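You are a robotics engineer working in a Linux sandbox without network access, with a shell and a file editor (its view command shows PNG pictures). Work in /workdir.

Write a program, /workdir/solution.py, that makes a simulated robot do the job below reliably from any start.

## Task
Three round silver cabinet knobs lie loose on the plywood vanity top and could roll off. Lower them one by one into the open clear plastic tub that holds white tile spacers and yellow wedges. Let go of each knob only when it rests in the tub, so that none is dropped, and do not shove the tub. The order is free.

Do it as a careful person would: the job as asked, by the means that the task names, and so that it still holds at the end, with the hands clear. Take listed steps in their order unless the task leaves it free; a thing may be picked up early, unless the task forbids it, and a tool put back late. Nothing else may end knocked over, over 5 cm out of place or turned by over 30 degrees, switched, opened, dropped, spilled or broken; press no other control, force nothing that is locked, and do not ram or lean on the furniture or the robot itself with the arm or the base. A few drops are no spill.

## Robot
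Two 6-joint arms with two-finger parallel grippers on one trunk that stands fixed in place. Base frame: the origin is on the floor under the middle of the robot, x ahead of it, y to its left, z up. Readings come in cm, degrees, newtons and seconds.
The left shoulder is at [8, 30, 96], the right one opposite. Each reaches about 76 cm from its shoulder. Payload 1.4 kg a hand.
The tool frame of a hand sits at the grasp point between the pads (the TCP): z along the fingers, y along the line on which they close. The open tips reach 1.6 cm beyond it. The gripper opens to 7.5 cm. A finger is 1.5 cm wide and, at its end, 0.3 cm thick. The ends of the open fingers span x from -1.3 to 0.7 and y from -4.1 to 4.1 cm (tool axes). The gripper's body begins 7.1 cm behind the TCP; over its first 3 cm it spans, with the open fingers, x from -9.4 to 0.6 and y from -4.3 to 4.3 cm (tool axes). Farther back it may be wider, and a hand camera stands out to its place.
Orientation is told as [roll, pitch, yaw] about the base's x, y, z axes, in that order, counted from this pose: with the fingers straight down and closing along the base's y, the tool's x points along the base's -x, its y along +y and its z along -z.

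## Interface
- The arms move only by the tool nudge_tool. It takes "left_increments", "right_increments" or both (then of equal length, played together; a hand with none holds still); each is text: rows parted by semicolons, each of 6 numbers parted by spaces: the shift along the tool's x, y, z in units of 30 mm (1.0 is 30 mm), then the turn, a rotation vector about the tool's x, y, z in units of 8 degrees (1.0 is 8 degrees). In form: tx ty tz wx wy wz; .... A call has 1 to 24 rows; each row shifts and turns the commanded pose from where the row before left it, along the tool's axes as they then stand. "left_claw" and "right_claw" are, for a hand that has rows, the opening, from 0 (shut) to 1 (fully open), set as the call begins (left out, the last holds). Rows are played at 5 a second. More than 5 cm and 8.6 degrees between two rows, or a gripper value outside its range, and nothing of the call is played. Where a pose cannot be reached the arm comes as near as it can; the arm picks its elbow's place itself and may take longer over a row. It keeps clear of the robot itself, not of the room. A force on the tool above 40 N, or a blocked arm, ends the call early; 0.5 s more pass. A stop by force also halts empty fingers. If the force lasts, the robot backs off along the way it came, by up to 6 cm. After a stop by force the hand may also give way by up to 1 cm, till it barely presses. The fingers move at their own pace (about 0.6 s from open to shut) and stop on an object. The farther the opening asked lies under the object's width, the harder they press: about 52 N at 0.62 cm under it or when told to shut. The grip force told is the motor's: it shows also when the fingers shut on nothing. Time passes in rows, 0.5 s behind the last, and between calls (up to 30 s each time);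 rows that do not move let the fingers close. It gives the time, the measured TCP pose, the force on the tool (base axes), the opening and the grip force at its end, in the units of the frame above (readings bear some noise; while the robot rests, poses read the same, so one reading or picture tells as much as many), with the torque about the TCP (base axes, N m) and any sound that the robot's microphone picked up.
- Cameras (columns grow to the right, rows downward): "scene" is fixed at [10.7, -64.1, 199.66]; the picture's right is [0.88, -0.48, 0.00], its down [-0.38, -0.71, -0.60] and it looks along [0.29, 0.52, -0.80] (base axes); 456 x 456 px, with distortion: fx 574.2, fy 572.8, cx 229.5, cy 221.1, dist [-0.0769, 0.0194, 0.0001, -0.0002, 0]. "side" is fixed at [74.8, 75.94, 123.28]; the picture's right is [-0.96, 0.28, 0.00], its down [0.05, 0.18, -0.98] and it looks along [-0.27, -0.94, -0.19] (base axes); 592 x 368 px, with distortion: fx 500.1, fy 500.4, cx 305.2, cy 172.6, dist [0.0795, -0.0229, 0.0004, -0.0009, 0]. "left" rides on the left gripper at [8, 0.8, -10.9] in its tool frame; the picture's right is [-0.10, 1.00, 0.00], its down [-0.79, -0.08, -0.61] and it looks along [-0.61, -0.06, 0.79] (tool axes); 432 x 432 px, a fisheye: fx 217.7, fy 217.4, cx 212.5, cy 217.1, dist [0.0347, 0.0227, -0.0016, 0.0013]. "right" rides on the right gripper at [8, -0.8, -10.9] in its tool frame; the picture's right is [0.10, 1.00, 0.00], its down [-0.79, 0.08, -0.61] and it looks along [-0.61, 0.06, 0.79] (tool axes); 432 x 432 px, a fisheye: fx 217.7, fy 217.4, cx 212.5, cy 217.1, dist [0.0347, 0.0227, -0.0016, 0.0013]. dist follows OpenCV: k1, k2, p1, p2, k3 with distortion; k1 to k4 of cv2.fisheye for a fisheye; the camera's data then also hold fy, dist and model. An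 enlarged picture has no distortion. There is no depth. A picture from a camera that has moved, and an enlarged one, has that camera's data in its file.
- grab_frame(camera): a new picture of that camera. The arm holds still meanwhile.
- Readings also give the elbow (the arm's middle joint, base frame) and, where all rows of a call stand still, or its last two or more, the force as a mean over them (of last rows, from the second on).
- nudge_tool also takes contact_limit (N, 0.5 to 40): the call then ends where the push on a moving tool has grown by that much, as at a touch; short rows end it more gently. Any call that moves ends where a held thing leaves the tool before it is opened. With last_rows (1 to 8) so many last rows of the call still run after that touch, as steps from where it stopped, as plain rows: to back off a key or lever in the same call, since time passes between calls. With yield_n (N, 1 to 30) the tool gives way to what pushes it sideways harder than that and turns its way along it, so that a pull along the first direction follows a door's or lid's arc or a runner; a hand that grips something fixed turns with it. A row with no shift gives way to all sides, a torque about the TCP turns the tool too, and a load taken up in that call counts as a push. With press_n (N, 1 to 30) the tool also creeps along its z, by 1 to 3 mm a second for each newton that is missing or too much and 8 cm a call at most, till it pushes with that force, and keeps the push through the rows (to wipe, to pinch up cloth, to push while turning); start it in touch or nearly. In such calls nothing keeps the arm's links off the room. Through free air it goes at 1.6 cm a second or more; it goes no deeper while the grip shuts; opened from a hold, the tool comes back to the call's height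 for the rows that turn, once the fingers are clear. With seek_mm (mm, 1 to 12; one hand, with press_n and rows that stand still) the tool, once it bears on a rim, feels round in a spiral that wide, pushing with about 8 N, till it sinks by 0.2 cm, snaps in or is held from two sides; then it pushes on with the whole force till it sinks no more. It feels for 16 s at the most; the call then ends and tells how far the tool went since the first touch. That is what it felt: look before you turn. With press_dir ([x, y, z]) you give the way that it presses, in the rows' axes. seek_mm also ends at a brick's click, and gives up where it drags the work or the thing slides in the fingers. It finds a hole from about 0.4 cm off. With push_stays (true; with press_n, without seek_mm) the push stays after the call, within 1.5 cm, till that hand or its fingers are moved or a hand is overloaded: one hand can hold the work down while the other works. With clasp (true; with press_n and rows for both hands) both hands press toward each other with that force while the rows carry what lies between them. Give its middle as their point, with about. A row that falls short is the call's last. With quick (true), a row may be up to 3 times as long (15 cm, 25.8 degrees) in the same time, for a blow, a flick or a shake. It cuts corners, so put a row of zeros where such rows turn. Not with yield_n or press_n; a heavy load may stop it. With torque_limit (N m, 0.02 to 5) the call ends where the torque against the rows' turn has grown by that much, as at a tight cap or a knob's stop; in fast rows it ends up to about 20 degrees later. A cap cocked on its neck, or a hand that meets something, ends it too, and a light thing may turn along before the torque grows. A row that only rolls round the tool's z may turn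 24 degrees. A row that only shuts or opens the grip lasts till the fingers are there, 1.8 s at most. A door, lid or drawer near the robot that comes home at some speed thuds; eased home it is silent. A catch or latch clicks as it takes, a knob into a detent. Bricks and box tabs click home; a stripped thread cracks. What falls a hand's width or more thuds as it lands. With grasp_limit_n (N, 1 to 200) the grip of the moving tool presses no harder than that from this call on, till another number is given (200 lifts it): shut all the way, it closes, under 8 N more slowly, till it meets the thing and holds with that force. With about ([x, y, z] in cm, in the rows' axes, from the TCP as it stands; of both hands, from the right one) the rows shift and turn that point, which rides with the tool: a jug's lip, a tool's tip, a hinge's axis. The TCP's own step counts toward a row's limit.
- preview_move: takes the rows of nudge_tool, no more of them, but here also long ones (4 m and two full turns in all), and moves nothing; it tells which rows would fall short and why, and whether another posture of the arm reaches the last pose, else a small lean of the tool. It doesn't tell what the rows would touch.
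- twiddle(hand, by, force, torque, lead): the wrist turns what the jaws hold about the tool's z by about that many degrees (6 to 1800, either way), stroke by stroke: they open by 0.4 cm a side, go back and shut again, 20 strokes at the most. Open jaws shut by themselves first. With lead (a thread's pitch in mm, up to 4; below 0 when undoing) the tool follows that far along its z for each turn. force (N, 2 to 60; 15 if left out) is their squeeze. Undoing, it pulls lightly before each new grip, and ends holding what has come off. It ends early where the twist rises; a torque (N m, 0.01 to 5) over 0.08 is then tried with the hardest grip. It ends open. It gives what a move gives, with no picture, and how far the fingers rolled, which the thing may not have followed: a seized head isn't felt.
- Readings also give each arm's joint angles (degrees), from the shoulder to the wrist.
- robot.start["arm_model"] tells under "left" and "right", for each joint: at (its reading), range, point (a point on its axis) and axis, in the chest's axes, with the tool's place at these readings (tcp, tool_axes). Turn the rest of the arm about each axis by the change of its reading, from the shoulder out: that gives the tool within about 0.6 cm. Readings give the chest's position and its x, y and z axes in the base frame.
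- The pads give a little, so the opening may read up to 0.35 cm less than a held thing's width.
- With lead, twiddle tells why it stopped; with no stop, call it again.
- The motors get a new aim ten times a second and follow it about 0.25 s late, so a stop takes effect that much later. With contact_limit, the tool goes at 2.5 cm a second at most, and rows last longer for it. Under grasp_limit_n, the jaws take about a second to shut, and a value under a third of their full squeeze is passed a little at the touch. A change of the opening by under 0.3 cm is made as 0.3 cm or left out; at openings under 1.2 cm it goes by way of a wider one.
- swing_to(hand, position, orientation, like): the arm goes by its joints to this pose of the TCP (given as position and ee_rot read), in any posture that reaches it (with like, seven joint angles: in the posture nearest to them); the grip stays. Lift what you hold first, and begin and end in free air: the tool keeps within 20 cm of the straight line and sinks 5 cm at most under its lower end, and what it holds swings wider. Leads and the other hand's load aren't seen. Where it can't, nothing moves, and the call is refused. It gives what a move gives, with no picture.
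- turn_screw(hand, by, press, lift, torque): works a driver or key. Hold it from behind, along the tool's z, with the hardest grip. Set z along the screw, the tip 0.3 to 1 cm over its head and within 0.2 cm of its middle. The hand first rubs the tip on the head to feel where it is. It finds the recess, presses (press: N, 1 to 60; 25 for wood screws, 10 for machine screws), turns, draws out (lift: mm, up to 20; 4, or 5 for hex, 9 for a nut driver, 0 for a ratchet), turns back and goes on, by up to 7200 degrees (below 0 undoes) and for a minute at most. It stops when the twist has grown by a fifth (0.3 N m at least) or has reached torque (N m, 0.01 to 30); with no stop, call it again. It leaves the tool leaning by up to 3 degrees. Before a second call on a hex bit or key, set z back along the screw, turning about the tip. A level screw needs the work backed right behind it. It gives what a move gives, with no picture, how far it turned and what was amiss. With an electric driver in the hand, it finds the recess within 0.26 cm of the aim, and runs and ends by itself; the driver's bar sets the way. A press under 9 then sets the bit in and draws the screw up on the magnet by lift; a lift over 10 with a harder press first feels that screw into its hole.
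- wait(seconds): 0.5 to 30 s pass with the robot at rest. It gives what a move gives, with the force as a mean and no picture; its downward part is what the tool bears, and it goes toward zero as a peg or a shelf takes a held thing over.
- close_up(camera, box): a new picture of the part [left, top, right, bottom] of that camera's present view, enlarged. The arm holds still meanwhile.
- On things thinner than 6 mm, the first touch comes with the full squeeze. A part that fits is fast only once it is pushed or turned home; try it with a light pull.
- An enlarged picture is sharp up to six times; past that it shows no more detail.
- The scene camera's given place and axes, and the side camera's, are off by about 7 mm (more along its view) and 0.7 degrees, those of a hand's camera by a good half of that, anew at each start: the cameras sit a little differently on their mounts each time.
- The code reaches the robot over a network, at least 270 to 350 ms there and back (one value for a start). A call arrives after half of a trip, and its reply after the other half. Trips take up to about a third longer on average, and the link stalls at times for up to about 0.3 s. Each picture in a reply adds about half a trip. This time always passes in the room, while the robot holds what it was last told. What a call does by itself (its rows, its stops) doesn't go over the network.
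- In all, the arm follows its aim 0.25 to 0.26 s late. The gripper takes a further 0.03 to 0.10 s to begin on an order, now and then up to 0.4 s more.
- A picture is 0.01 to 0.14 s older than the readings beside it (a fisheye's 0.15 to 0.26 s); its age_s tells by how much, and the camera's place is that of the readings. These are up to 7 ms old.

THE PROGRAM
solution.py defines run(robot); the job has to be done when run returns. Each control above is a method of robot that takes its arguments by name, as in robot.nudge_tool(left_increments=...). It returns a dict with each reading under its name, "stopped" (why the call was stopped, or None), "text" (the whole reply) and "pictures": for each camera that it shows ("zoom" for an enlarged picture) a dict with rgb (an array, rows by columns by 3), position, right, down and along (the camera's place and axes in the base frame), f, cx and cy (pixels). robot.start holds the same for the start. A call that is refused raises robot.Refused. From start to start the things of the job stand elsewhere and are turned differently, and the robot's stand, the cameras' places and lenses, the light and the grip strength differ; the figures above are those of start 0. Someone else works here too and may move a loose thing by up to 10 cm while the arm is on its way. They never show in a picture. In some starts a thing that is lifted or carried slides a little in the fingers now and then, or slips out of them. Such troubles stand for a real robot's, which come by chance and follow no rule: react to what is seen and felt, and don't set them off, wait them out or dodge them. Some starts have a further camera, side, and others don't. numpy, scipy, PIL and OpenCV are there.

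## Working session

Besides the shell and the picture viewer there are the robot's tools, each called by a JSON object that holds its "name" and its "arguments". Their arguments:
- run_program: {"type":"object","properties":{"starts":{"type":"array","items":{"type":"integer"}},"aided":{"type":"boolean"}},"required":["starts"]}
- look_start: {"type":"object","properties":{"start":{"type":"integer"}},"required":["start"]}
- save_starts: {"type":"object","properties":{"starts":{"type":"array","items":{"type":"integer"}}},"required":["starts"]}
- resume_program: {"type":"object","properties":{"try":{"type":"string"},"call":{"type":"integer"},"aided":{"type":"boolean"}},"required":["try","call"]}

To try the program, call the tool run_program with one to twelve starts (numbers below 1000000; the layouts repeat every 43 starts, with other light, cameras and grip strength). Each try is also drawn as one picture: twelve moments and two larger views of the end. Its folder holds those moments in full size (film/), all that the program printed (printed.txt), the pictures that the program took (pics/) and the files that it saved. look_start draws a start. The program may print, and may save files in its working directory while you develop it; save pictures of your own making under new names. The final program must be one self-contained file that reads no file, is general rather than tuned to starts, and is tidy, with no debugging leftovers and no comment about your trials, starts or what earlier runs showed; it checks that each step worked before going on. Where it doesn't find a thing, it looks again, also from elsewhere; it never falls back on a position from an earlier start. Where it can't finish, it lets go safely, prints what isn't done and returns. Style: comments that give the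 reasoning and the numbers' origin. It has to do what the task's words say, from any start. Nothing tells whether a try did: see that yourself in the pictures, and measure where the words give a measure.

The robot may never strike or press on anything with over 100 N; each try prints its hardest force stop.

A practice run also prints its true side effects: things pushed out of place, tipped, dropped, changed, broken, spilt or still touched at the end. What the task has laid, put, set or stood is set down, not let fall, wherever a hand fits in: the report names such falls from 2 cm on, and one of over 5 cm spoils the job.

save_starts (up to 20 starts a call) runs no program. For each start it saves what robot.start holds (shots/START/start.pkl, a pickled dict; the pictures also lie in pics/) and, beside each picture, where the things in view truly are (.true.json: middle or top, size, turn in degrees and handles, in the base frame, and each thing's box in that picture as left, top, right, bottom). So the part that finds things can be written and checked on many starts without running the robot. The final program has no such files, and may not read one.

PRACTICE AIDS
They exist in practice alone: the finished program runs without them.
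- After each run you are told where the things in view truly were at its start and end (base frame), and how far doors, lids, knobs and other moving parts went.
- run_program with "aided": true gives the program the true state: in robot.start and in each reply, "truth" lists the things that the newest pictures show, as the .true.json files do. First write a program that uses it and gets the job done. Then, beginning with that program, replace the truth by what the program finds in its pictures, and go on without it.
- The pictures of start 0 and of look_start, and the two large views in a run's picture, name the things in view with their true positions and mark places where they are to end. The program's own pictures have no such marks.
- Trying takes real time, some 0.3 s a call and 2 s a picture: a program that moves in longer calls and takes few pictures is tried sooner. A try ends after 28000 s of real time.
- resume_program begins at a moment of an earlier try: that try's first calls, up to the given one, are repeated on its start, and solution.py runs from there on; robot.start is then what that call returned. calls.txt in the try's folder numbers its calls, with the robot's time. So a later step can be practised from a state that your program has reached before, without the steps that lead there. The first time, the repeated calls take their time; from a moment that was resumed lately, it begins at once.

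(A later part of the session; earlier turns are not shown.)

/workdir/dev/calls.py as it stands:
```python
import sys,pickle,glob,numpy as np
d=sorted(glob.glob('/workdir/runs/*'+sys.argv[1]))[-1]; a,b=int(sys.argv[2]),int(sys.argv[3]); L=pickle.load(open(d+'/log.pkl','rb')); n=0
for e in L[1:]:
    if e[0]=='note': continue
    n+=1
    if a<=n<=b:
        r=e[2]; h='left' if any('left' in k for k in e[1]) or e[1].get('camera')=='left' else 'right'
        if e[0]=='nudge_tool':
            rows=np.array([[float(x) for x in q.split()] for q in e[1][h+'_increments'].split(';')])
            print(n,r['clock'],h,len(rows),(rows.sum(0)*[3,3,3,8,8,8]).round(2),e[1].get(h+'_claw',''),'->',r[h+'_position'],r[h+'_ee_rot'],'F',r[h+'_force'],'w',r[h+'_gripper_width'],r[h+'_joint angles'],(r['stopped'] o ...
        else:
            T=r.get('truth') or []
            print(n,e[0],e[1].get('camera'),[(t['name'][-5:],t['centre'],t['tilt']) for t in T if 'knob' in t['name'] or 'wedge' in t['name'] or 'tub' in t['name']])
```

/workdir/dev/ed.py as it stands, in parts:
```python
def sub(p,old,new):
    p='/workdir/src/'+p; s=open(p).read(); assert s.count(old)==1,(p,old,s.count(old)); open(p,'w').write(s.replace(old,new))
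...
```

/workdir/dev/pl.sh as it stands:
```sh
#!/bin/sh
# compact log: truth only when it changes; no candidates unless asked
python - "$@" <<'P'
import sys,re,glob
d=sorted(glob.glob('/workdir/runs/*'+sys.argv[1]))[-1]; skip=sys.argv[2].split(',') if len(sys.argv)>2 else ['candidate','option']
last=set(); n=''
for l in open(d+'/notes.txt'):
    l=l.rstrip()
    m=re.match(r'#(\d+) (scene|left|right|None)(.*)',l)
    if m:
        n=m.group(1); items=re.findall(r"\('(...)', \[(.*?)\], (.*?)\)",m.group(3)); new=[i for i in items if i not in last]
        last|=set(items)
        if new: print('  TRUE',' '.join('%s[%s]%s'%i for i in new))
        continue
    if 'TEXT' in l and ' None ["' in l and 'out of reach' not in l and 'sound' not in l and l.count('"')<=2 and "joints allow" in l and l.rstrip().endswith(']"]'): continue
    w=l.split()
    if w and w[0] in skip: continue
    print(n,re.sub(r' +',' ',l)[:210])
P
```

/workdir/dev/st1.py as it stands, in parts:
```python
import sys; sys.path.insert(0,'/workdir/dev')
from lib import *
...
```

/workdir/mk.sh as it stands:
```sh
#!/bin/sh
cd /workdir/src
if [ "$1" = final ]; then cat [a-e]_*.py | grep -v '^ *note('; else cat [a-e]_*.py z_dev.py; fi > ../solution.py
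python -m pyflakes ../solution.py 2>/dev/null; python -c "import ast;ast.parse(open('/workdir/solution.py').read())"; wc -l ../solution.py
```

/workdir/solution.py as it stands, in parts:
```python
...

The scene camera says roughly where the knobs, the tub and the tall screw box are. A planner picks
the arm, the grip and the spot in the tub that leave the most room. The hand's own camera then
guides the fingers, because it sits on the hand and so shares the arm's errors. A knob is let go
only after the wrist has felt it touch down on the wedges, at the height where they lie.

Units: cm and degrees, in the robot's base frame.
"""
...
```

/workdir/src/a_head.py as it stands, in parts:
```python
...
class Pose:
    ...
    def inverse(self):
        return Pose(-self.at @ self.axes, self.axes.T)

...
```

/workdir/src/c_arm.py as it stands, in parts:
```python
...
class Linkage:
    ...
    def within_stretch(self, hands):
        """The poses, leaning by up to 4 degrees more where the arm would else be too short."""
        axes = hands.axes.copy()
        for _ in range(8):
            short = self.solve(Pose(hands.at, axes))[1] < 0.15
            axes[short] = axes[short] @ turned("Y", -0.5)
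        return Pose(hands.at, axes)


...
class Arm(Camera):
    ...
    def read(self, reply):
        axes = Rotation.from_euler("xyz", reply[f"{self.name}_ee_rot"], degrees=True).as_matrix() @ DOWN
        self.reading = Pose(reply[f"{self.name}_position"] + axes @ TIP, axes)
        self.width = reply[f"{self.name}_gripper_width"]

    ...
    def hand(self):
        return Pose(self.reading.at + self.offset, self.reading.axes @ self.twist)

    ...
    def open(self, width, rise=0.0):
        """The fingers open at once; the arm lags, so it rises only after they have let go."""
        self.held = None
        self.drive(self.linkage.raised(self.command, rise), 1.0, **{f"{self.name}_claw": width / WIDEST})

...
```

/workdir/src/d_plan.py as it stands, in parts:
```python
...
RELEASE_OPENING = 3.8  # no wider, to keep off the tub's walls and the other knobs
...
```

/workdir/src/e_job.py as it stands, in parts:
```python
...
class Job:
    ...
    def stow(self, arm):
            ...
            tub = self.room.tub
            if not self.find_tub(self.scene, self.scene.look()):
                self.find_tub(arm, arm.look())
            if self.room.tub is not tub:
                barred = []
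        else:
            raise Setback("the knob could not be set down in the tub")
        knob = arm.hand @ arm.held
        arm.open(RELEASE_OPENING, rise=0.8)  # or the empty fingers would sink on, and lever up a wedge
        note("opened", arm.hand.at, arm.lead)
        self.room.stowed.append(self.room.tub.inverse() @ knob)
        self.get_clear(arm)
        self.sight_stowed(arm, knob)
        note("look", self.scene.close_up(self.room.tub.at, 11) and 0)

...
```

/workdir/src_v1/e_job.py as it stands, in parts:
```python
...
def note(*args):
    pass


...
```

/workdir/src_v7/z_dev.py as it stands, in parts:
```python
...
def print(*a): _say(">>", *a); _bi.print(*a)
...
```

```bash
cd /workdir; dev/pl.sh 062_start163 candidate,lower,via,rim,sight | grep -v "stops so far" | grep -n -E "tub scene|stayed|>>|tub left|tub right" | cut -c1-200; grep -n candidate runs/062_start163/notes.txt | sed -n 1,40p | cut -c1-150
```

```text
5:11  tub scene <[60.7 -0.12 89.6 ] yaw-90 ax[ 0. -0.]> 0.72
36:54  tub scene <[60.65 0.19 89.6 ] yaw-92 ax[ 0. -0.]> 0.72
37:54  stayed 54.88 0.00
66:99  tub scene <[60.65 0.19 89.6 ] yaw-92 ax[ 0. -0.]> 0.72
67:99  stayed 54.94 0.00
109:156  tub scene <[60.65 0.18 89.6 ] yaw-92 ax[ 0. -0.]> 0.63
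110:156  stayed 44.88 0.00
146:194 >> Setback: the left arm stopped: stopped in row 1 (left hand): the force on the tool passed its limit at 40 N (the readings are from after the stop); the commanded pose is now the measured on
149:209  tub scene <[57.07 1.25 89.6 ] yaw-86 ax[ 0. -0.]> 0.09
150:209  stayed 46.75 0.00
185:281  tub scene <[60.56 0.22 89.6 ] yaw-96 ax[ 0. -0.]> 0.11
186:281  stayed 38.69 0.00
188:291 >> 2 of 3 knobs were set down in the tub.
189:291 >> Not done: a knob is still on the vanity, at x 58, y -7.
11:    candidate scene <[ 56.22 -10.54  89.6 ] yaw-0 ax[ 0. -0.]> 0.62
13:    candidate scene <[47.42  9.26 89.6 ] yaw0 ax[0. 0.]> 0.58
15:    candidate scene <[55.81 13.61 89.6 ] yaw-0 ax[ 0. -0.]> 0.51
74:    candidate scene <[51.11 -9.57 89.6 ] yaw-0 ax[ 0. -0.]> 0.67
76:    candidate scene <[47.42  9.26 89.6 ] yaw0 ax[0. 0.]> 0.58
78:    candidate scene <[ 77.82 -16.12  91.22] h111 t69.4> 0.09
80:    candidate scene <[55.8  13.61 89.6 ] yaw0 ax[0. 0.]> 0.52
133:    candidate scene <[46.89 -6.75 89.6 ] yaw-0 ax[ 0. -0.]> 0.63
135:    candidate scene <[47.42  9.26 89.6 ] yaw0 ax[0. 0.]> 0.58
137:    candidate scene <[ 77.83 -16.12  91.22] h111 t69.4> 0.10
139:    candidate scene <[55.8  13.61 89.6 ] yaw-0 ax[ 0. -0.]> 0.52
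218:    candidate scene <[47.42  9.26 89.6 ] yaw0 ax[0. 0.]> 0.58
220:    candidate scene <[ 77.86 -16.11  91.22] h111 t69.4> 0.11
222:    candidate scene <[55.8  13.61 89.6 ] yaw-0 ax[ 0. -0.]> 0.52
298:    candidate scene <[47.42  9.26 89.6 ] yaw0 ax[0. 0.]> 0.58
300:    candidate scene <[ 77.93 -16.19  91.22] h119 t69.4> 0.09
302:    candidate scene <[34.45 -4.34 91.22] h-90 t69.4> 0.13
304:    candidate scene <[ 42.61 -12.33  91.22] h-10 t69.4> 0.02
306:    candidate scene <[41.53 -4.81 89.6 ] yaw-0 ax[ 0. -0.]> 0.15
308:    candidate scene <[73.4 18.7 92.1] h-168 t0.0> 0.08
310:    candidate scene <[70.7  17.62 91.22] h-72 t69.4> 0.09
312:    candidate scene <[78.37  8.96 91.22] h-138 t69.4> 0.09
314:    candidate scene <[76.4  17.76 91.22] h82 t69.4> 0.25
316:    candidate scene <[78.35 -1.92 91.22] h30 t69.4> 0.18
321:    candidate left <[45.68  8.9  89.6 ] yaw-0 ax[ 0. -0.]> 0.56
323:    candidate left <[84.95 34.03 91.22] h1 t69.4> 0.05
325:    candidate left <[71.04 28.22 91.22] h-28 t69.4> 0.26
327:    candidate left <[57.86 -6.86 89.6 ] yaw-0 ax[ 0. -0.]> 0.59
439:    candidate scene <[ 77.84 -16.11  91.22] h111 t69.4> 0.10
441:    candidate scene <[34.45 -4.35 91.22] h-90 t69.4> 0.13
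443:    candidate scene <[ 42.61 -12.34  91.22] h-10 t69.4> 0.02
445:    candidate scene <[41.53 -4.82 89.6 ] yaw-0 ax[ 0. -0.]> 0.15
447:    candidate scene <[73.41 18.72 92.1 ] h-113 t0.0> 0.09
449:    candidate scene <[70.68 17.6  91.22] h-71 t69.4> 0.09
451:    candidate scene <[78.37  8.96 91.22] h-138 t69.4> 0.10
453:    candidate scene <[76.4  17.76 91.22] h82 t69.4> 0.23
455:    candidate scene <[78.34 -1.94 91.22] h31 t69.4> 0.18
457:    candidate scene <[70.04  9.61 91.22] h1 t69.4> 0.07
```

```bash
cd /workdir; cat dev/ed.py; python - <<'E'
import sys; sys.path.insert(0,'/workdir/dev')
from ed import *
sub(C,'''        """The poses, leaning by up to 4 degrees more where the arm would else be too short."""''',
'''        """The poses, leaning by up to 4 degrees more where the elbow would else be within 13 degrees of straight.

        Any straighter, its friction can read as 40 N on the tool, which stops the arm in free air."""''')
sub(C,"[1] < 0.15\n            axes[short]","[1] < 0.35\n            axes[short]")
sub(E,'''        arm.open(RELEASE_OPENING, rise=0.8)  # or the empty fingers would sink on, and lever up a wedge
        note("opened", arm.hand.at, arm.lead)
        self.room.stowed.append(self.room.tub.inverse() @ knob)
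''','''        self.room.stowed.append(self.room.tub.inverse() @ knob)
        arm.open(RELEASE_OPENING, rise=0.8)  # or the empty fingers would sink on, and lever up a wedge
        note("opened", arm.hand.at, arm.lead)
''')
E
./mk.sh; grep -l "'way'\|strokes" runs/0[3-6]*/notes.txt | head -3; for d in runs/0[3-5]*; do python - "$d" <<'E'
import sys,re,os
p=sys.argv[1]+'/notes.txt'
if os.path.exists(p):
    t=open(p).read()
    n=len(re.findall(r'\n +(push|pushed|stroke) ',t))
    if n: print(sys.argv[1],n)
E
done; grep -n "note(" src_v7/e_job.py | cut -c1-140 | sed -n 1,30p
```

```text
def sub(p,old,new):
    p='/workdir/src/'+p; s=open(p).read(); assert s.count(old)==1,(p,old,s.count(old)); open(p,'w').write(s.replace(old,new))
def between(p,a,b,new):
    p='/workdir/src/'+p; s=open(p).read(); assert s.count(a)==1,(a,s.count(a)); i=s.index(a); j=s.index(b,i) if b else len(s); open(p,'w').write(s[:i]+new+s[j:])
A,B,C,D,E='a_head.py','b_vision.py','c_arm.py','d_plan.py','e_job.py'
1804 ../solution.py
88:            note("mount", arm.name, measured, arm.mount.at - arm.told_mount.at)
92:            note("via", arm.name, via)
139:        note("box", box, quality)
171:        note("tub", camera.name, tub, quality)
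196:            note("candidate", camera.name, knob, quality)
229:            note("ways", knob, [(way[0].name, way[1] and way[1].strokes, round(float(way[2].max()), 2)) for way in ways])
246:            note("task", knob, arm.name, push and push.strokes, SPOTS[spot], tries, reach)
258:            note("other", other, score, quality)
260:        note("sight", arm.name, seen, quality, arm.hand)
296:        note("learnt", arm.offset, np.degrees(Rotation.from_matrix(arm.twist).as_rotvec()))
303:        note("pick", arm.name, plan.hand, plan.score)
341:            note("rim", grip_point(arm.hand.inverse() @ knob), arm.hand.at - grip_pose(knob, axes).at, arm.lead)
374:            note("held", grip_point(held), np.degrees(np.arccos(seen.axes[:, 2] @ knob.axes[:, 2])), quality, arm.width)
382:        note("shut", arm.width)
391:            note("shut", arm.width)
416:            note("lower", arm.hand.at, arm.lead, gap, creep)
434:        note("tub sight", seen, quality, self.room.tub, arm.hand, arm.doubt)
443:        note("learnt", arm.offset, np.degrees(Rotation.from_matrix(arm.twist).as_rotvec()))
463:        note("drop", near[best], plans.hand[best], plans.hover[best], plans.score[best])
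522:        note("look", self.scene.close_up(self.room.tub.at, 11) and 0)
529:        note("stowed", knob, seen, quality)
```

```bash
cd /workdir; grep -E "^ +task " runs/0[3-5]*/notes.txt | grep -v -E "(left|right) None" | awk '{print $1}' | sort | uniq -c
```

```text
      1 runs/032_start57/notes.txt:
      1 runs/034_start57/notes.txt:
      1 runs/036_start49/notes.txt:
      1 runs/037_start59/notes.txt:
      2 runs/039_start102/notes.txt:
      1 runs/039_start138/notes.txt:
      1 runs/039_start92/notes.txt:
      1 runs/041_start25/notes.txt:
      1 runs/049_start111/notes.txt:
      2 runs/051_start154/notes.txt:
      1 runs/053_start221/notes.txt:
      1 runs/053_start224/notes.txt:
      1 runs/053_start229/notes.txt:
      2 runs/054_start231/notes.txt:
      3 runs/054_start243/notes.txt:
      1 runs/054_start244/notes.txt:
```

{"name": "run_program", "arguments": {"starts": [163,145,135,157,143,197], "aided": true}}

```text
start 163: the program ran to its end; ended at 382 s after 271 calls; force stops 0; side effects: none; picture: runs/066_start163/film.png
truly, at the start (base frame, cm): cabinet knob middle [56.6, 14.5, 90.8], turned -163.0 degrees; clear plastic tub middle [61.5, 0.7, 93.5], turned -90.0 degrees; cabinet knob middle [57.0, -9.8, 90.8], turned 105.0 degrees; cabinet knob middle [48.2, 10.1, 90.8], turned 10.0 degrees; construction screw middle [45.9, -19.5, 91.2], turned 92.0 degrees; construction screw middle [45.9, -19.5, 92.0], turned -88.0 degrees; construction screw middle [45.9, -19.5, 92.8], turned 91.0 degrees; construction screw middle [45.9, -19.5, 93.6], turned -88.0 degrees; construction screw middle [47.0, -20.1, 92.8], turned -88.0 degrees; construction screw middle [47.0, -20.1, 93.6], turned 91.0 degrees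; construction screw middle [48.0, -19.4, 92.0], turned -88.0 degrees; construction screw middle [48.0, -19.4, 92.8], turned 92.0 degrees; bit holder middle [48.6, -21.5, 94.7], turned -88.0 degrees; construction screw middle [48.0, -19.4, 93.6], turned -89.0 degrees; construction screw middle [49.0, -20.0, 92.8], turned -88.0 degrees; construction screw middle [49.0, -20.0, 93.6], turned 92.0 degrees
truly, at the end (base frame, cm): cabinet knob middle [64.4, 1.5, 93.6], turned -116.0 degrees; clear plastic tub middle [61.5, 1.0, 93.5], turned -92.0 degrees; cabinet knob middle [61.4, -3.0, 93.9], turned 91.0 degrees; cabinet knob middle [61.3, 1.8, 93.5], turned 23.0 degrees; construction screw middle [45.9, -19.5, 93.6], turned -88.0 degrees; construction screw middle [45.9, -19.5, 92.8], turned 91.0 degrees; construction screw middle [45.9, -19.5, 92.0], turned -88.0 degrees; bit holder middle [48.6, -21.5, 94.7], turned -88.0 degrees; construction screw middle [47.0, -20.1, 93.6], turned 91.0 degrees; construction screw middle [47.0, -20.1, 92.8], turned -88.0 degrees; screw box middle [48.5, -19.7, 98.0], turned -88.0 degrees; construction screw middle [48.0, -19.4, 93.6], turned -89.0 degrees; construction screw middle [48.0, -19.4, 92.8], turned 92.0 degrees; construction screw middle [48.0, -19.4, 92.0], turned -88.0 degrees; construction screw middle [49.0, -20.0, 93.6], turned 92.0 degrees; construction screw middle [49.0, -20.0, 92.8], turned -88.0 degrees
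truly, parts that move: screw box lid turns from 0 (shut) to 168 (open) degrees: -0 at the start, -0 to -0 on the way, -0 at the end
3 of 3 knobs were set down in the tub.

start 145: the program ran to its end; ended at 382 s after 274 calls; force stops 0; side effects: none; picture: runs/066_start145/film.png
truly, at the start (base frame, cm): cabinet knob middle [51.5, 21.1, 90.8], turned -64.0 degrees; clear plastic tub middle [66.0, -7.1, 93.5], turned -15.0 degrees; cabinet knob middle [49.4, -13.9, 90.8], turned 79.0 degrees; cabinet knob middle [53.7, -5.7, 90.8], turned 66.0 degrees; construction screw middle [50.9, -24.5, 90.4], turned -88.0 degrees; construction screw middle [50.9, -24.5, 91.2], turned 92.0 degrees; construction screw middle [50.9, -24.5, 92.0], turned -88.0 degrees; construction screw middle [50.9, -24.5, 92.8], turned 91.0 degrees; construction screw middle [50.9, -24.5, 93.6], turned -88.0 degrees; construction screw middle [52.0, -25.1, 90.4], turned 92.0 degrees; construction screw middle [52.0, -25.1, 91.2], turned -88.0 degrees; construction screw middle [52.0, -25.1, 92.0], turned 92.0 degrees; construction screw middle [52.0, -25.1, 92.8], turned -88.0 degrees; construction screw middle [52.0, -25.1, 93.6], turned 91.0 degrees; construction screw middle [53.0, -24.4, 91.2], turned 92.0 degrees; construction screw middle [53.0, -24.4, 92.0], turned -88.0 degrees
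truly, at the end (base frame, cm): cabinet knob middle [66.0, -10.7, 93.7], turned -116.0 degrees; clear plastic tub middle [65.8, -7.3, 93.5], turned -14.0 degrees; cabinet knob middle [67.2, -5.0, 93.3], turned 131.0 degrees; cabinet knob middle [68.9, -8.2, 93.9], turned 76.0 degrees; construction screw middle [50.9, -24.5, 93.6], turned -88.0 degrees; construction screw middle [50.9, -24.5, 92.8], turned 91.0 degrees; construction screw middle [50.9, -24.5, 92.0], turned -88.0 degrees; construction screw middle [50.9, -24.5, 91.2], turned 92.0 degrees; construction screw middle [50.9, -24.5, 90.4], turned -88.0 degrees; construction screw middle [52.0, -25.1, 93.6], turned 91.0 degrees; construction screw middle [52.0, -25.1, 92.8], turned -88.0 degrees; construction screw middle [52.0, -25.1, 92.0], turned 92.0 degrees; construction screw middle [52.0, -25.1, 91.2], turned -88.0 degrees; bit holder middle [53.6, -26.5, 94.7], turned -88.0 degrees; construction screw middle [52.0, -25.1, 90.4], turned 92.0 degrees; construction screw middle [53.0, -24.4, 93.6], turned -89.0 degrees
truly, parts that move: left chest top drawer slides from 0 (shut) to 412 (open) mm: 0 at the start, 0 to 0 on the way, 0 at the end; screw box lid turns from 0 (shut) to 168 (open) degrees: -0 at the start, -0 to -0 on the way, -0 at the end
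Setback: the knob is not where it was.
3 of 3 knobs were set down in the tub.

start 135: the program ran to its end; ended at 298 s after 198 calls; force stops 0; side effects: none; picture: runs/066_start135/film.png
truly, at the start (base frame, cm): cabinet knob middle [56.9, 24.5, 90.8], turned -23.0 degrees; clear plastic tub middle [66.4, -0.1, 93.5], turned -77.0 degrees; cabinet knob middle [53.6, -7.6, 90.8], turned -135.0 degrees; cabinet knob middle [48.6, 18.8, 90.8], turned 131.0 degrees; construction screw middle [50.9, -19.5, 90.4], turned -88.0 degrees; construction screw middle [50.9, -19.5, 91.2], turned 92.0 degrees; construction screw middle [50.9, -19.5, 92.0], turned -88.0 degrees; construction screw middle [52.0, -20.1, 90.4], turned 92.0 degrees; construction screw middle [50.9, -19.5, 92.8], turned 91.0 degrees; construction screw middle [52.0, -20.1, 91.2], turned -88.0 degrees; construction screw middle [52.0, -20.1, 92.0], turned 92.0 degrees; construction screw middle [50.9, -19.5, 93.6], turned -88.0 degrees; construction screw middle [52.0, -20.1, 92.8], turned -88.0 degrees; construction screw middle [52.0, -20.1, 93.6], turned 91.0 degrees; construction screw middle [53.0, -19.4, 90.4], turned -89.0 degrees; construction screw middle [53.0, -19.4, 91.2], turned 92.0 degrees
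truly, at the end (base frame, cm): cabinet knob middle [67.6, -2.4, 93.9], turned -54.0 degrees; clear plastic tub middle [66.4, -0.1, 93.5], turned -77.0 degrees; cabinet knob middle [70.7, 0.3, 93.7], turned -156.0 degrees; cabinet knob middle [68.4, 2.9, 93.8], turned 110.0 degrees
truly, parts that move: screw box lid turns from 0 (shut) to 168 (open) degrees: -0 at the start, -0 to -0 on the way, -0 at the end; left chest top drawer slides from 0 (shut) to 412 (open) mm: 0 at the start, 0 to 0 on the way, 0 at the end
Setback: the knob is not where it was.
3 of 3 knobs were set down in the tub.

start 157: the program ran to its end; ended at 325 s after 221 calls; force stops 0; side effects: none; picture: runs/066_start157/film.png
truly, at the start (base frame, cm): cabinet knob middle [53.4, 18.6, 90.8], turned -55.0 degrees; clear plastic tub middle [66.5, -4.3, 93.5], turned -90.0 degrees; cabinet knob middle [54.2, -11.2, 90.8], turned 118.0 degrees; cabinet knob middle [61.9, 8.0, 90.8], turned -137.0 degrees; construction screw middle [50.9, -24.5, 90.4], turned -88.0 degrees; construction screw middle [50.9, -24.5, 92.8], turned 91.0 degrees; construction screw middle [50.9, -24.5, 93.6], turned -88.0 degrees; construction screw middle [52.0, -25.1, 90.4], turned 92.0 degrees; construction screw middle [52.0, -25.1, 91.2], turned -88.0 degrees; construction screw middle [52.0, -25.1, 92.8], turned -88.0 degrees; construction screw middle [53.0, -24.4, 90.4], turned -89.0 degrees; construction screw middle [53.0, -24.4, 91.2], turned 92.0 degrees; construction screw middle [53.0, -24.4, 92.0], turned -88.0 degrees; construction screw middle [53.0, -24.4, 92.8], turned 92.0 degrees; construction screw middle [53.0, -24.4, 93.6], turned -89.0 degrees; construction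 screw middle [54.0, -25.0, 90.4], turned 92.0 degrees
truly, at the end (base frame, cm): cabinet knob middle [69.5, -5.1, 93.6], turned -97.0 degrees; clear plastic tub middle [66.5, -4.3, 93.5], turned -90.0 degrees; cabinet knob middle [68.9, -0.7, 93.8], turned 136.0 degrees; cabinet knob middle [66.0, -4.6, 93.7], turned -170.0 degrees; construction screw middle [50.9, -24.5, 93.6], turned -88.0 degrees; construction screw middle [50.9, -24.5, 92.8], turned 91.0 degrees; construction screw middle [50.9, -24.5, 91.2], turned 92.0 degrees; construction screw middle [50.9, -24.5, 90.4], turned -88.0 degrees; construction screw middle [52.0, -25.1, 92.8], turned -88.0 degrees; construction screw middle [52.0, -25.1, 91.2], turned -88.0 degrees; bit holder middle [53.6, -26.5, 94.7], turned -88.0 degrees; construction screw middle [52.0, -25.1, 90.4], turned 92.0 degrees; construction screw middle [53.0, -24.4, 93.6], turned -89.0 degrees; screw box middle [53.5, -24.7, 98.0], turned -88.0 degrees; construction screw middle [53.0, -24.4, 92.8], turned 92.0 degrees; construction screw middle [53.0, -24.4, 92.0], turned -88.0 degrees
truly, parts that move: screw box lid turns from 0 (shut) to 168 (open) degrees: -0 at the start, -0 to -0 on the way, -0 at the end
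3 of 3 knobs were set down in the tub.

start 143: the program ran to its end; ended at 362 s after 247 calls; force stops 1, the hardest at 40 N; side effects: none; picture: runs/066_start143/film.png
truly, at the start (base frame, cm): cabinet knob middle [60.3, 14.8, 90.8], turned -42.0 degrees; clear plastic tub middle [62.8, -15.2, 93.5], turned -5.0 degrees; cabinet knob middle [48.2, 1.2, 90.8], turned 7.0 degrees; cabinet knob middle [47.1, 8.2, 90.8], turned 46.0 degrees; construction screw middle [45.9, -24.5, 90.4], turned -88.0 degrees; construction screw middle [45.9, -24.5, 91.2], turned 92.0 degrees; construction screw middle [45.9, -24.5, 92.0], turned -88.0 degrees; construction screw middle [45.9, -24.5, 92.8], turned 91.0 degrees; construction screw middle [47.0, -25.1, 90.4], turned 92.0 degrees; construction screw middle [45.9, -24.5, 93.6], turned -88.0 degrees; construction screw middle [47.0, -25.1, 91.2], turned -88.0 degrees; construction screw middle [47.0, -25.1, 92.0], turned 92.0 degrees; construction screw middle [47.0, -25.1, 92.8], turned -88.0 degrees; construction screw middle [47.0, -25.1, 93.6], turned 91.0 degrees; construction screw middle [48.0, -24.4, 90.4], turned -89.0 degrees; construction screw middle [48.0, -24.4, 91.2], turned 92.0 degrees
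truly, at the end (base frame, cm): cabinet knob middle [63.5, -12.4, 93.6], turned -57.0 degrees; clear plastic tub middle [62.8, -15.2, 93.5], turned -5.0 degrees; cabinet knob middle [65.0, -15.6, 93.8], turned -34.0 degrees; cabinet knob middle [62.6, -18.6, 93.7], turned -13.0 degrees; construction screw middle [45.9, -24.5, 93.6], turned -88.0 degrees; construction screw middle [45.9, -24.5, 92.8], turned 91.0 degrees; construction screw middle [45.9, -24.5, 92.0], turned -88.0 degrees; construction screw middle [45.9, -24.5, 91.2], turned 92.0 degrees; construction screw middle [47.0, -25.1, 93.6], turned 91.0 degrees; construction screw middle [45.9, -24.5, 90.4], turned -88.0 degrees; construction screw middle [47.0, -25.1, 92.8], turned -88.0 degrees; construction screw middle [47.0, -25.1, 92.0], turned 92.0 degrees; bit holder middle [48.6, -26.5, 94.7], turned -88.0 degrees; construction screw middle [47.0, -25.1, 91.2], turned -88.0 degrees; construction screw middle [47.0, -25.1, 90.4], turned 92.0 degrees; screw box middle [48.5, -24.7, 98.0], turned -88.0 degrees
truly, parts that move: left chest top drawer slides from 0 (shut) to 412 (open) mm: 0 at the start, 0 to 0 on the way, 0 at the end; screw box lid turns from 0 (shut) to 168 (open) degrees: -0 at the start, -0 to -0 on the way, -0 at the end
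Setback: the right arm stopped: stopped in row 2 (right hand): the force on the tool passed its limit at 40 N (the readings are from after the stop); the commanded pose is now the measured one.
3 of 3 knobs were set down in the tub.

start 197: the program ran to its end; ended at 391 s after 286 calls; force stops 0; side effects: none; picture: runs/066_start197/film.png
truly, at the start (base frame, cm): cabinet knob middle [56.0, 26.3, 90.8], turned -86.0 degrees; clear plastic tub middle [59.3, 0.3, 93.5], turned -170.0 degrees; cabinet knob middle [46.5, 6.1, 90.8], turned 119.0 degrees; cabinet knob middle [53.6, 20.0, 90.8], turned 10.0 degrees; construction screw middle [45.9, -14.5, 90.4], turned -88.0 degrees; construction screw middle [45.9, -14.5, 91.2], turned 92.0 degrees; construction screw middle [45.9, -14.5, 92.0], turned -88.0 degrees; construction screw middle [45.9, -14.5, 92.8], turned 91.0 degrees; construction screw middle [47.0, -15.1, 90.4], turned 92.0 degrees; construction screw middle [47.0, -15.1, 91.2], turned -88.0 degrees; construction screw middle [45.9, -14.5, 93.6], turned -88.0 degrees; construction screw middle [47.0, -15.1, 92.0], turned 92.0 degrees; construction screw middle [47.0, -15.1, 92.8], turned -88.0 degrees; construction screw middle [47.0, -15.1, 93.6], turned 91.0 degrees; bit holder middle [48.6, -16.5, 94.7], turned -88.0 degrees; construction screw middle [48.0, -14.4, 90.4], turned -89.0 degrees
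truly, at the end (base frame, cm): cabinet knob middle [60.0, 0.2, 93.5], turned -125.0 degrees; clear plastic tub middle [59.3, 0.3, 93.5], turned -170.0 degrees; cabinet knob middle [60.4, 5.8, 93.4], turned 150.0 degrees; cabinet knob middle [62.7, -1.5, 93.9], turned 13.0 degrees
truly, parts that move: left chest top drawer slides from 0 (shut) to 412 (open) mm: 0 at the start, 0 to 0 on the way, 0 at the end; screw box lid turns from 0 (shut) to 168 (open) degrees: -0 at the start, -0 to -0 on the way, -0 at the end
3 of 3 knobs were set down in the tub.
```

```bash
cd /workdir; dev/pl.sh 066_start143 candidate | grep -v "stops so far" | grep -B40 -A12 "Setback" | cut -c1-200; grep -n "TEXT" runs/066_start143/notes.txt | head -3 | cut -c1-200
```

```text
33  drawn [ 0.19 -0. 0.27] [-0.42 -0.15 0.21]
  TRUE cab[57.0, 14.2, 90.8]0
36  sight left <[57.77 13.19 89.57] yaw-0 ax[0.1 0. ]> 0.46 <[58.32 13.34 91.15] h15 t40.9>
36  raked [-0.56 -0.01 -1.58] [-0.46 -0.14 0.01]
36  drawn [0.31 0. 0.12] [-0.8 -0.14 -0.11]
  TRUE cab[55.2, 13.8, 90.8]0
39  sight left <[56.02 12.79 89.57] yaw-0 ax[-0.1 0. ]> 0.51 <[56.64 12.98 91.02] h15 t41.2>
39  raked [-0.65 -0.02 -1.46] [-0.59 -0.16 -0.21]
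39  drawn [ 0.2 -0.05 -0.01] [-0.8 -0.1 -0.2]
  TRUE cab[53.9, 13.4, 90.8]0
41  sight left <[54.75 12.33 89.59] yaw-0 ax[0. 0.1]> 0.53 <[55.47 12.54 90.93] h15 t41.2>
41  raked [-0.74 -0.02 -1.34] [-0.72 -0.13 -0.24]
41  drawn [ 0.03 -0.03 -0.03] [-0.75 -0.1 -0.21]
  TRUE cab[52.3, 13.0, 90.8]0
43  sight left <[53.05 11.91 89.61] yaw-0 ax[0.1 0.1]> 0.53 <[53.84 12.13 90.89] h15 t41.0>
43  raked [-0.82 -0.01 -1.28] [-0.66 -0.08 -0.23]
43  via left <[18.01 50.78 96.1 ] h60 t5.0>
  TRUE cab[52.3, 13.0, 90.9]0
48  box <[ 49. -26.25 89.6 ] yaw90 ax[0. 0.]> 0.83
49  tub scene <[ 63.65 -16.66 89.6 ] yaw-5 ax[ 0. -0.]> 0.40
49  stayed 75.88 0.00
52  ways <[53.16 12.03 89.6 ] yaw-0 ax[ 0. -0.]> [('l', None, -inf), ('r', None, 2.1)]
52  ways <[48.94 0.18 89.6 ] yaw-0 ax[ 0. -0.]> [('l', None, -inf), ('r', None, 2.1)]
52  ways <[47.89 7.27 89.6 ] yaw-0 ax[ 0. -0.]> [('l', None, -inf), ('r', None, 2.1)]
52  task <[53.16 12.03 89.6 ] yaw-0 ax[ 0. -0.]> right None [ 3. -0. 3.29] 0 62.04
52  task <[48.94 0.18 89.6 ] yaw-0 ax[ 0. -0.]> right None [0. 2.4 2.88] 0 59.98
52  task <[47.89 7.27 89.6 ] yaw-0 ax[ 0. -0.]> right None [ 0. -2.4 2.97] 0 58.48
52  pick right <[53.11 11.99 89.6 ] h42 t40.0> 2.50 0
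52  pick right <[53.11 11.99 89.6 ] h42 t40.0> 2.50 0
52  via right <[ 40.93 -6.91 101.05] h42 t45.6>
52  via right <[53.36 12.21 95.6 ] h42 t45.6>
58  sight right <[53.02 13.81 90.69] yaw-0 ax[-1.2 -2.3]> 0.57 <[53.21 12.13 95.37] h42 t45.0>
58  learnt [ 1.13 -2.02 -1.04] [ 0.52 1.98 -0.51]
59  sight right <[53.14 12. 89.63] yaw-0 ax[-0.6 -1.1]> 0.60 <[53.44 10.51 94.33] h41 t43.1>
59  pick right <[53.04 11.89 89.6 ] h42 t40.0> 2.50 0
61  sight right <[53. 11.97 89.62] yaw-0 ax[-0.1 -0.5]> 0.60 <[53.26 11.88 93.24] h42 t43.2>
65  sight right <[53.05 11.85 89.65] yaw-0 ax[-0.1 -0.1]> 0.58 <[53.06 12.05 91.59] h42 t41.6>
68  sight right <[53.11 11.81 89.55] yaw-0 ax[ 0.2 -0.3]> 0.39 <[52.96 11.85 89.92] h41 t40.4>
68  rim [-0.09 -0.13 0.03] [-0.1 0.08 0.36] [ 0.12 0.02 -0.03]
71  sight right <[53.22 11.7 89.59] yaw-0 ax[0.1 0.2]> 0.47 <[53.07 11.82 90.63] h41 t40.7>
71 >> Setback: the right arm stopped: stopped in row 2 (right hand): the force on the tool passed its limit at 40 N (the readings are from after the stop); the commanded pose is now the measured one.
71  via right <[46.03 5.46 96.1 ] h41 t45.5>
71  via right <[ 18.01 -50.78 96.1 ] h-60 t5.0>
79  box <[ 49. -26.25 89.6 ] yaw90 ax[0. 0.]> 0.83
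80  tub scene <[ 63.66 -16.67 89.6 ] yaw-5 ax[ 0. -0.]> 0.40
80  stayed 75.69 0.00
83  ways <[53.16 12.04 89.6 ] yaw-0 ax[ 0. -0.]> [('l', None, -inf), ('r', None, 2.1)]
83  ways <[48.94 0.18 89.6 ] yaw-0 ax[ 0. -0.]> [('l', None, -inf), ('r', None, 2.1)]
83  ways <[47.89 7.27 89.6 ] yaw-0 ax[ 0. -0.]> [('l', None, -inf), ('r', None, 2.1)]
83  task <[53.16 12.04 89.6 ] yaw-0 ax[ 0. -0.]> right None [ 3. -0. 3.29] 1 62.04
83  task <[48.94 0.18 89.6 ] yaw-0 ax[ 0. -0.]> right None [0. 2.4 2.88] 0 59.98
83  task <[47.89 7.27 89.6 ] yaw-0 ax[ 0. -0.]> right None [ 0. -2.4 2.97] 0 58.48
83  pick right <[48.89 0.14 89.6 ] h35 t40.0> 2.50 0
100:#73 TEXT 103.8 stopped in row 2 (right hand): the force on the tool passed its limit at 40 N (the readings are from after the stop); the commanded pose is now the measured one ['stops so far: 1, t
102:#74 TEXT 105.8 None ['stops so far: 1, the hardest at 40 N']
104:#75 TEXT 108.3 None ['stops so far: 1, the hardest at 40 N']
```

```bash
cd /workdir; python dev/calls.py 066_start143 59 76 | cut -c1-230
```

```text
59 close_up right [(' knob', [52.3, 13.0, 90.9], 0), ('c tub', [62.8, -15.2, 93.5], 0), (' knob', [48.2, 1.2, 90.8], 0), (' knob', [47.1, 8.2, 90.8], 0), ('wedge', [63.0, -10.4, 92.2], 0)]
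60 92.0 right 3 [ 0.52  1.25  1.6  -0.71 -0.54  0.77]  -> [51.69, 13.44, 95.96] [1.2, -46.2, 41.1] F [-9.0, -10.0, -2.1] w 4.6 [43.6, 56.8, 0.0, 34.7, 42.3, 90.6, 1.7] 
61 close_up right [(' knob', [52.3, 13.0, 90.9], 0), ('c tub', [62.8, -15.2, 93.5], 0), (' knob', [48.2, 1.2, 90.8], 0), (' knob', [47.1, 8.2, 90.8], 0), ('wedge', [63.0, -10.4, 92.2], 0)]
62 93.8 right 2 [ 1.31  0.18  1.19 -0.13  1.37  0.18]  -> [51.54, 13.78, 94.34] [1.6, -45.1, 40.6] F [1.6, 1.5, 0.6] w 4.6 [43.9, 58.1, 0.0, 35.4, 41.3, 90.8, 2.4] 
63 95.0 right 2 [ 0.13 -0.09 -0.13  0.    0.    0.  ]  -> [51.27, 13.54, 93.01] [1.4, -43.6, 40.7] F [10.8, 9.4, 2.1] w 4.6 [43.9, 58.2, 0.0, 37.5, 40.6, 90.8, 2.4] 
64 96.4 right 3 [-0.87 -0.06 -0.64 -0.04 -1.    0.01]  -> [51.51, 13.63, 94.34] [1.6, -44.9, 40.5] F [2.9, 2.5, -0.3] w 4.6 [43.8, 57.9, 0.0, 35.7, 41.5, 90.7, 2.4] 
65 close_up right [(' knob', [52.3, 13.0, 90.9], 0), ('c tub', [62.8, -15.2, 93.5], 0), (' knob', [48.2, 1.2, 90.8], 0), (' knob', [47.1, 8.2, 90.8], 0), ('wedge', [63.0, -10.4, 92.2], 0)]
66 98.1 right 2 [ 1.45 -0.18  1.26  0.04  1.78  0.02]  -> [51.41, 13.45, 92.53] [1.5, -43.5, 40.5] F [-9.6, -9.2, -3.1] w 4.6 [43.8, 58.1, 0.0, 38.7, 39.6, 90.8, 2.4] 
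67 close_up right [(' knob', [52.3, 13.0, 90.9], 0), ('c tub', [62.8, -15.2, 93.5], 0), (' knob', [48.2, 1.2, 90.8], 0), (' knob', [47.1, 8.2, 90.8], 0), ('wedge', [63.0, -10.4, 92.2], 0)]
68 close_up right [(' knob', [52.3, 13.0, 90.9], 0), ('c tub', [62.8, -15.2, 93.5], 0), (' knob', [48.2, 1.2, 90.8], 0), (' knob', [47.1, 8.2, 90.8], 0), ('wedge', [63.0, -10.4, 92.2], 0)]
69 100.2 right 1 [-0.67 -0.12 -0.55 -0.21 -0.87  0.18]  -> [51.47, 13.35, 93.19] [1.7, -43.8, 40.4] F [-10.9, -8.5, -3.7] w 4.6 [43.6, 58.0, 0.0, 37.6, 40.6, 90.5, 2.3] 
70 close_up right [(' knob', [52.3, 13.0, 90.9], 0), ('c tub', [62.8, -15.2, 93.5], 0), (' knob', [48.2, 1.2, 90.8], 0), (' knob', [47.1, 8.2, 90.8], 0), ('wedge', [63.0, -10.4, 92.2], 0)]
71 close_up right [(' knob', [52.3, 13.0, 90.9], 0), ('c tub', [62.8, -15.2, 93.5], 0), (' knob', [48.2, 1.2, 90.8], 0), (' knob', [47.1, 8.2, 90.8], 0), ('wedge', [63.0, -10.4, 92.2], 0)]
72 102.4 right 2 [ 0.7  -0.21  0.74  0.07  1.17 -0.03]  -> [51.63, 13.46, 93.22] [1.8, -44.0, 40.3] F [-6.4, -4.8, -1.2] w 4.6 [43.6, 58.6, 0.0, 36.4, 40.9, 90.5, 2.3] 
73 103.8 right 2 [ 0.61 -0.13  0.41  0.02  0.68  0.  ]  -> [51.71, 13.46, 92.5] [1.7, -43.8, 40.2] F [-0.9, -1.3, -0.8] w 4.6 [43.5, 58.8, 0.0, 37.7, 39.6, 90.5, 2.4] stopped in row 2 (ri
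74 105.8 right 6 [-4.25  0.12 -3.87 -0.1  -5.43 -0.07]  -> [51.86, 13.6, 97.65] [2.1, -48.6, 40.0] F [7.0, 7.9, 2.8] w 4.6 [43.5, 54.8, 0.0, 36.1, 40.5, 90.5, 2.3] 
75 108.3 right 8 [ 5.68  0.03 -8.29 -0.19 -0.04  0.07]  -> [44.55, 6.94, 98.87] [2.0, -48.5, 40.2] F [5.3, 4.7, 1.1] w 4.6 [43.8, 25.0, 0.0, 83.0, 23.5, 90.7, 2.4] 
76 111.9 right 14 [ 13.76 -22.29 -16.87  26.51  13.55  46.83]  -> [30.62, -22.06, 99.67] [12.2, -28.5, -17.0] F [2.6, 1.4, 1.7] w 4.6 [16.0, -22.8, 0.0, 121.8, 50.5, 94.4, 28.7] 
```

```bash
cd /workdir; for d in runs/066*; do echo $d; grep -E "^ +pick |raked" $d/notes.txt | awk '{ if ($1=="raked") r++; else if ($NF>0) print } END {print "raked lines", r}' | cut -c1-150; done
```

```text
runs/066_start135
raked lines 
runs/066_start143
    pick left <[62.64 14.28 90.9 ] h20 t40.0> 2.20 3
    pick left <[62.64 14.28 90.9 ] h20 t40.0> 2.20 3
    pick left <[62.59 14.22 90.9 ] h15 t40.0> 2.20 3
raked lines 6
runs/066_start145
    pick left <[51.07 21.22 89.6 ] h0 t40.0> 2.20 3
    pick left <[51.07 21.22 89.6 ] h0 t40.0> 2.20 3
    pick left <[51.06 21.24 89.6 ] h0 t40.0> 2.20 3
    pick left <[58.51 19.98 89.6 ] h-30 t40.0> 2.10 4
    pick left <[58.51 19.98 89.6 ] h-30 t40.0> 2.10 4
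    pick left <[58.5  20.02 89.6 ] h-30 t40.0> 2.10 4
raked lines 
runs/066_start157
    pick left <[62.4   7.25 90.9 ] h-2 t47.5> 2.22 2
    pick left <[62.4   7.25 90.9 ] h-2 t47.5> 2.12 3
    pick left <[62.42  7.25 90.9 ] h-2 t47.5> 2.12 3
raked lines 6
runs/066_start163
    pick right <[ 57.6  -10.78  90.9 ] h-10 t45.0> -0.17 2
    pick right <[ 57.6  -10.78  90.9 ] h-10 t45.0> -0.22 2
    pick right <[ 57.56 -10.77  90.9 ] h-10 t45.0> -0.12 2
    pick left <[ 52.36 -10.59  90.9 ] h-40 t52.5> 1.18 2
    pick left <[ 52.56 -10.28  90.9 ] h-25 t50.0> 1.31 2
    pick left <[ 52.57 -10.31  90.9 ] h-28 t50.0> 1.34 2
raked lines 8
runs/066_start197
    pick left <[57.89 28.61 89.6 ] h-30 t40.0> 2.00 5
    pick left <[57.89 28.61 89.6 ] h-30 t40.0> 2.00 5
    pick left <[57.9  28.65 89.6 ] h-30 t40.0> 2.00 5
raked lines 
```

```bash
cd /workdir; ls runs/066_start143; for d in runs/0[3-6]*; do n=$(basename $d); [ ${n:0:3} -ge 36 ] || continue; s=$(grep -c slipped $d/printed.txt); l=$(grep -E "of 3 knobs" $d/printed.txt | cut -c1-6); nd=$(grep -c "Not done" $d/printed.txt); echo -n "$n:$s:${l:0:1}:$nd  "; done; echo; cat runs/066_start143/*.json 2>/dev/null | head -c 600
```

```text
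calls.txt
film
film.png
log.pkl
notes.txt
pics
printed.txt
solution.py
036_start44:0:3:0  036_start45:0:3:0  036_start46:1:3:0  036_start47:0:3:0  036_start49:0:2:1  036_start50:0:3:0  036_start51:0:3:0  036_start53:2:3:0  037_start54:0:3:0  037_start56:0:3:0  037_start58:0:3:0  037_start59:0:3:0  037_start60:0:3:0  037_start61:0:3:0  037_start87:2:3:0  037_start91:0:3:0  038_start97:2:3:0  039_start101:1:3:0  039_start102:0:3:0  039_start129:0:3:0  039_start130:1:3:0  039_start138:0:3:0  039_start148:0:3:0  039_start92:0:3:0  039_start99:1:3:0  040_start20:0:3:1  040_start21:2:3:0  040_start22:0:3:0  040_start23:0:3:0  040_start24:1:3:0  040_start25:0:3:0  041_start20:0:3:0  041_start22:0:3:0  041_start25:0:3:0  042_start25:0::0  043_start25:0::0  044_start25:0::0  046_start22:0::0  047_start22:0::0  048_start22:0::0  049_start111:0:3:0  049_start63:0:3:0  049_start64:0:3:0  049_start65:0:3:0  049_start66:0:3:0  049_start68:0:3:0  051_start103:0:3:0  051_start104:0:3:0  051_start108:0:3:0  051_start132:0:3:0  051_start134:2:3:0  051_start154:0:3:0  051_start93:0:3:0  051_start98:0:3:0  052_start26:0:3:0  052_start27:1:3:0  052_start28:0:3:0  052_start29:0:3:0  052_start30:0:3:0  053_start215:2:3:0  053_start216:0:3:0  053_start217:2:3:0  053_start219:0:3:0  053_start221:0:3:0  053_start223:0:3:0  053_start224:1:3:0  053_start225:0:3:0  053_start226:0:3:0  053_start228:0:3:0  053_start229:0:3:0  053_start230:0:3:0  054_start231:2:3:0  054_start234:0:3:0  054_start235:0:3:0  054_start236:0:3:0  054_start237:0:3:0  054_start238:0:3:0  054_start239:2:3:0  054_start241:1:3:0  054_start242:0:3:0  054_start243:0:3:0  054_start244:0:3:0  054_start245:0:3:0  055_start31:0:3:0  055_start32:0:3:0  055_start33:0:3:0  055_start34:0:2:1  055_start35:0:3:0  055_start36:0:3:0  056_start32:0::0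  057_start32:0::0  058_start32:0::0  059_start32:0::0  060_start65:0:3:0  060_start75:0:3:0  060_start77:0:3:0  061_start32:0::0  062_start108:0:3:0  062_start118:0:3:0  062_start120:0:3:0  062_start161:0:3:0  062_start163:0:2:1  062_start236:0:3:0  063_start163:0::0  064_start163:0::0  065_start163:0::0  066_start135:0:3:0  066_start143:0:3:0  066_start145:0:3:0  066_start157:0:3:0  066_start163:0:3:0  066_start197:0:3:0  
```

View /workdir/runs/066_start145/film.png

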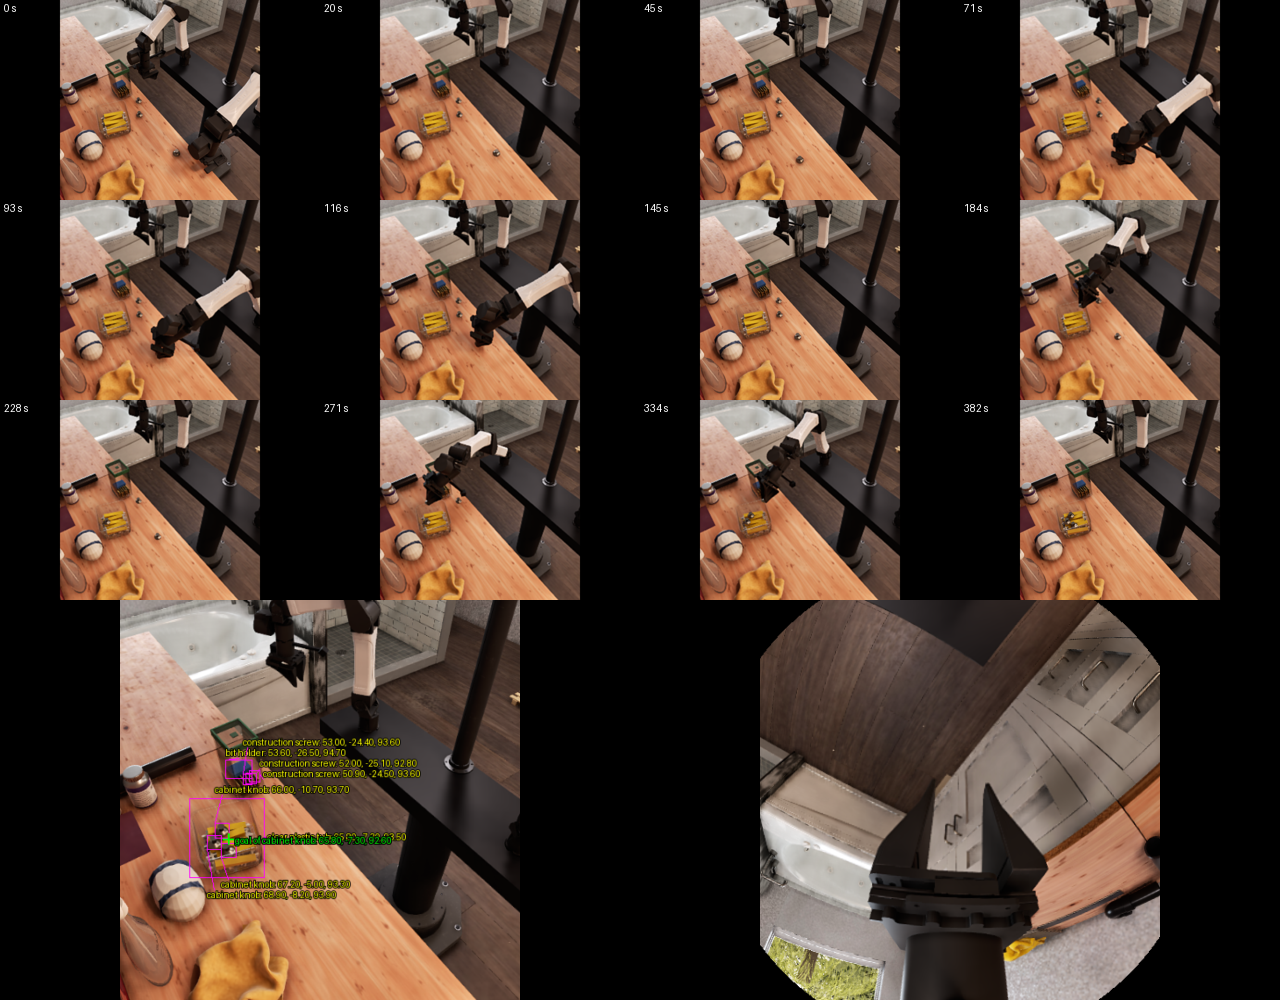

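```bash
cd /workdir; python - <<'E'
import sys; sys.path.insert(0,'/workdir/dev')
from ed import *
sub(A,'''The scene camera says roughly where the knobs, the tub and the tall screw box are. A planner picks
the arm, the grip and the spot in the tub that leave the most room. The hand's own camera then
guides the fingers, because it sits on the hand and so shares the arm's errors. A knob is let go
only after the wrist has felt it touch down on the wedges, at the height where they lie.
''','''The scene camera says roughly where the knobs, the tub and the tall screw box are. A planner picks
the arm, the grip and the spot in the tub that leave the most room; a knob that is hemmed in, or too
far from the arm that reaches the tub, is first slid along the vanity. The hand's own camera guides
the fingers, because it sits on the hand and so shares the arm's errors. A knob is let go only after
the wrist has felt it touch down on the wedges, at the height where they lie.
''')
E
./mk.sh final; awk 'length>120 {print FILENAME": "FNR": "length}' solution.py; grep -n -i -E "note|debug|start [0-9]|trial|truth|TODO|earlier run" solution.py; python - <<'E'
import ast,re,collections
s=open('/workdir/solution.py').read(); t=ast.parse(s)
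names=collections.Counter(re.findall(r'[A-Za-z_][A-Za-z_0-9]*',s))
for n in ast.walk(t):
    if isinstance(n,(ast.FunctionDef,ast.ClassDef)) and names[n.name]<2: print('unused def',n.name)
    if isinstance(n,ast.FunctionDef):
        st=collections.Counter(); ld=collections.Counter()
        for m in ast.walk(n):
            if isinstance(m,ast.Name): (st if isinstance(m.ctx,ast.Store) else ld)[m.id]+=1
        for a in n.args.args: st[a.arg]+=1
        for k in st:
            if not ld[k] and k not in('_','self'): print('unused local',n.name,k)
for n in t.body:
    if isinstance(n,ast.Assign):
        for x in n.targets:
            if isinstance(x,ast.Name) and names[x.id]<2: print('unused const',x.id)
    if isinstance(n,(ast.Import,ast.ImportFrom)):
        for a in n.names:
            if names[(a.asname or a.name)]<2: print('unused import',a.name)
E
```

```text
1740 ../solution.py
336:            trial = pose.moved(middle - pose.place(self.middle))
337:            _, pixels, normals = self.drawn(trial)
340:            return trial.moved(eye + ray * np.linalg.norm(middle - eye) - middle), scores.max()
342:        trials = [max((slid(pose, share) for share in ranges), key=by_score) for pose in poses]
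343:        return [pose for pose, _ in sorted(trials, key=by_score, reverse=True)]
unused def __len__
unused def __getitem__
unused def __matmul__
unused local outline eye
unused local outline eye
```

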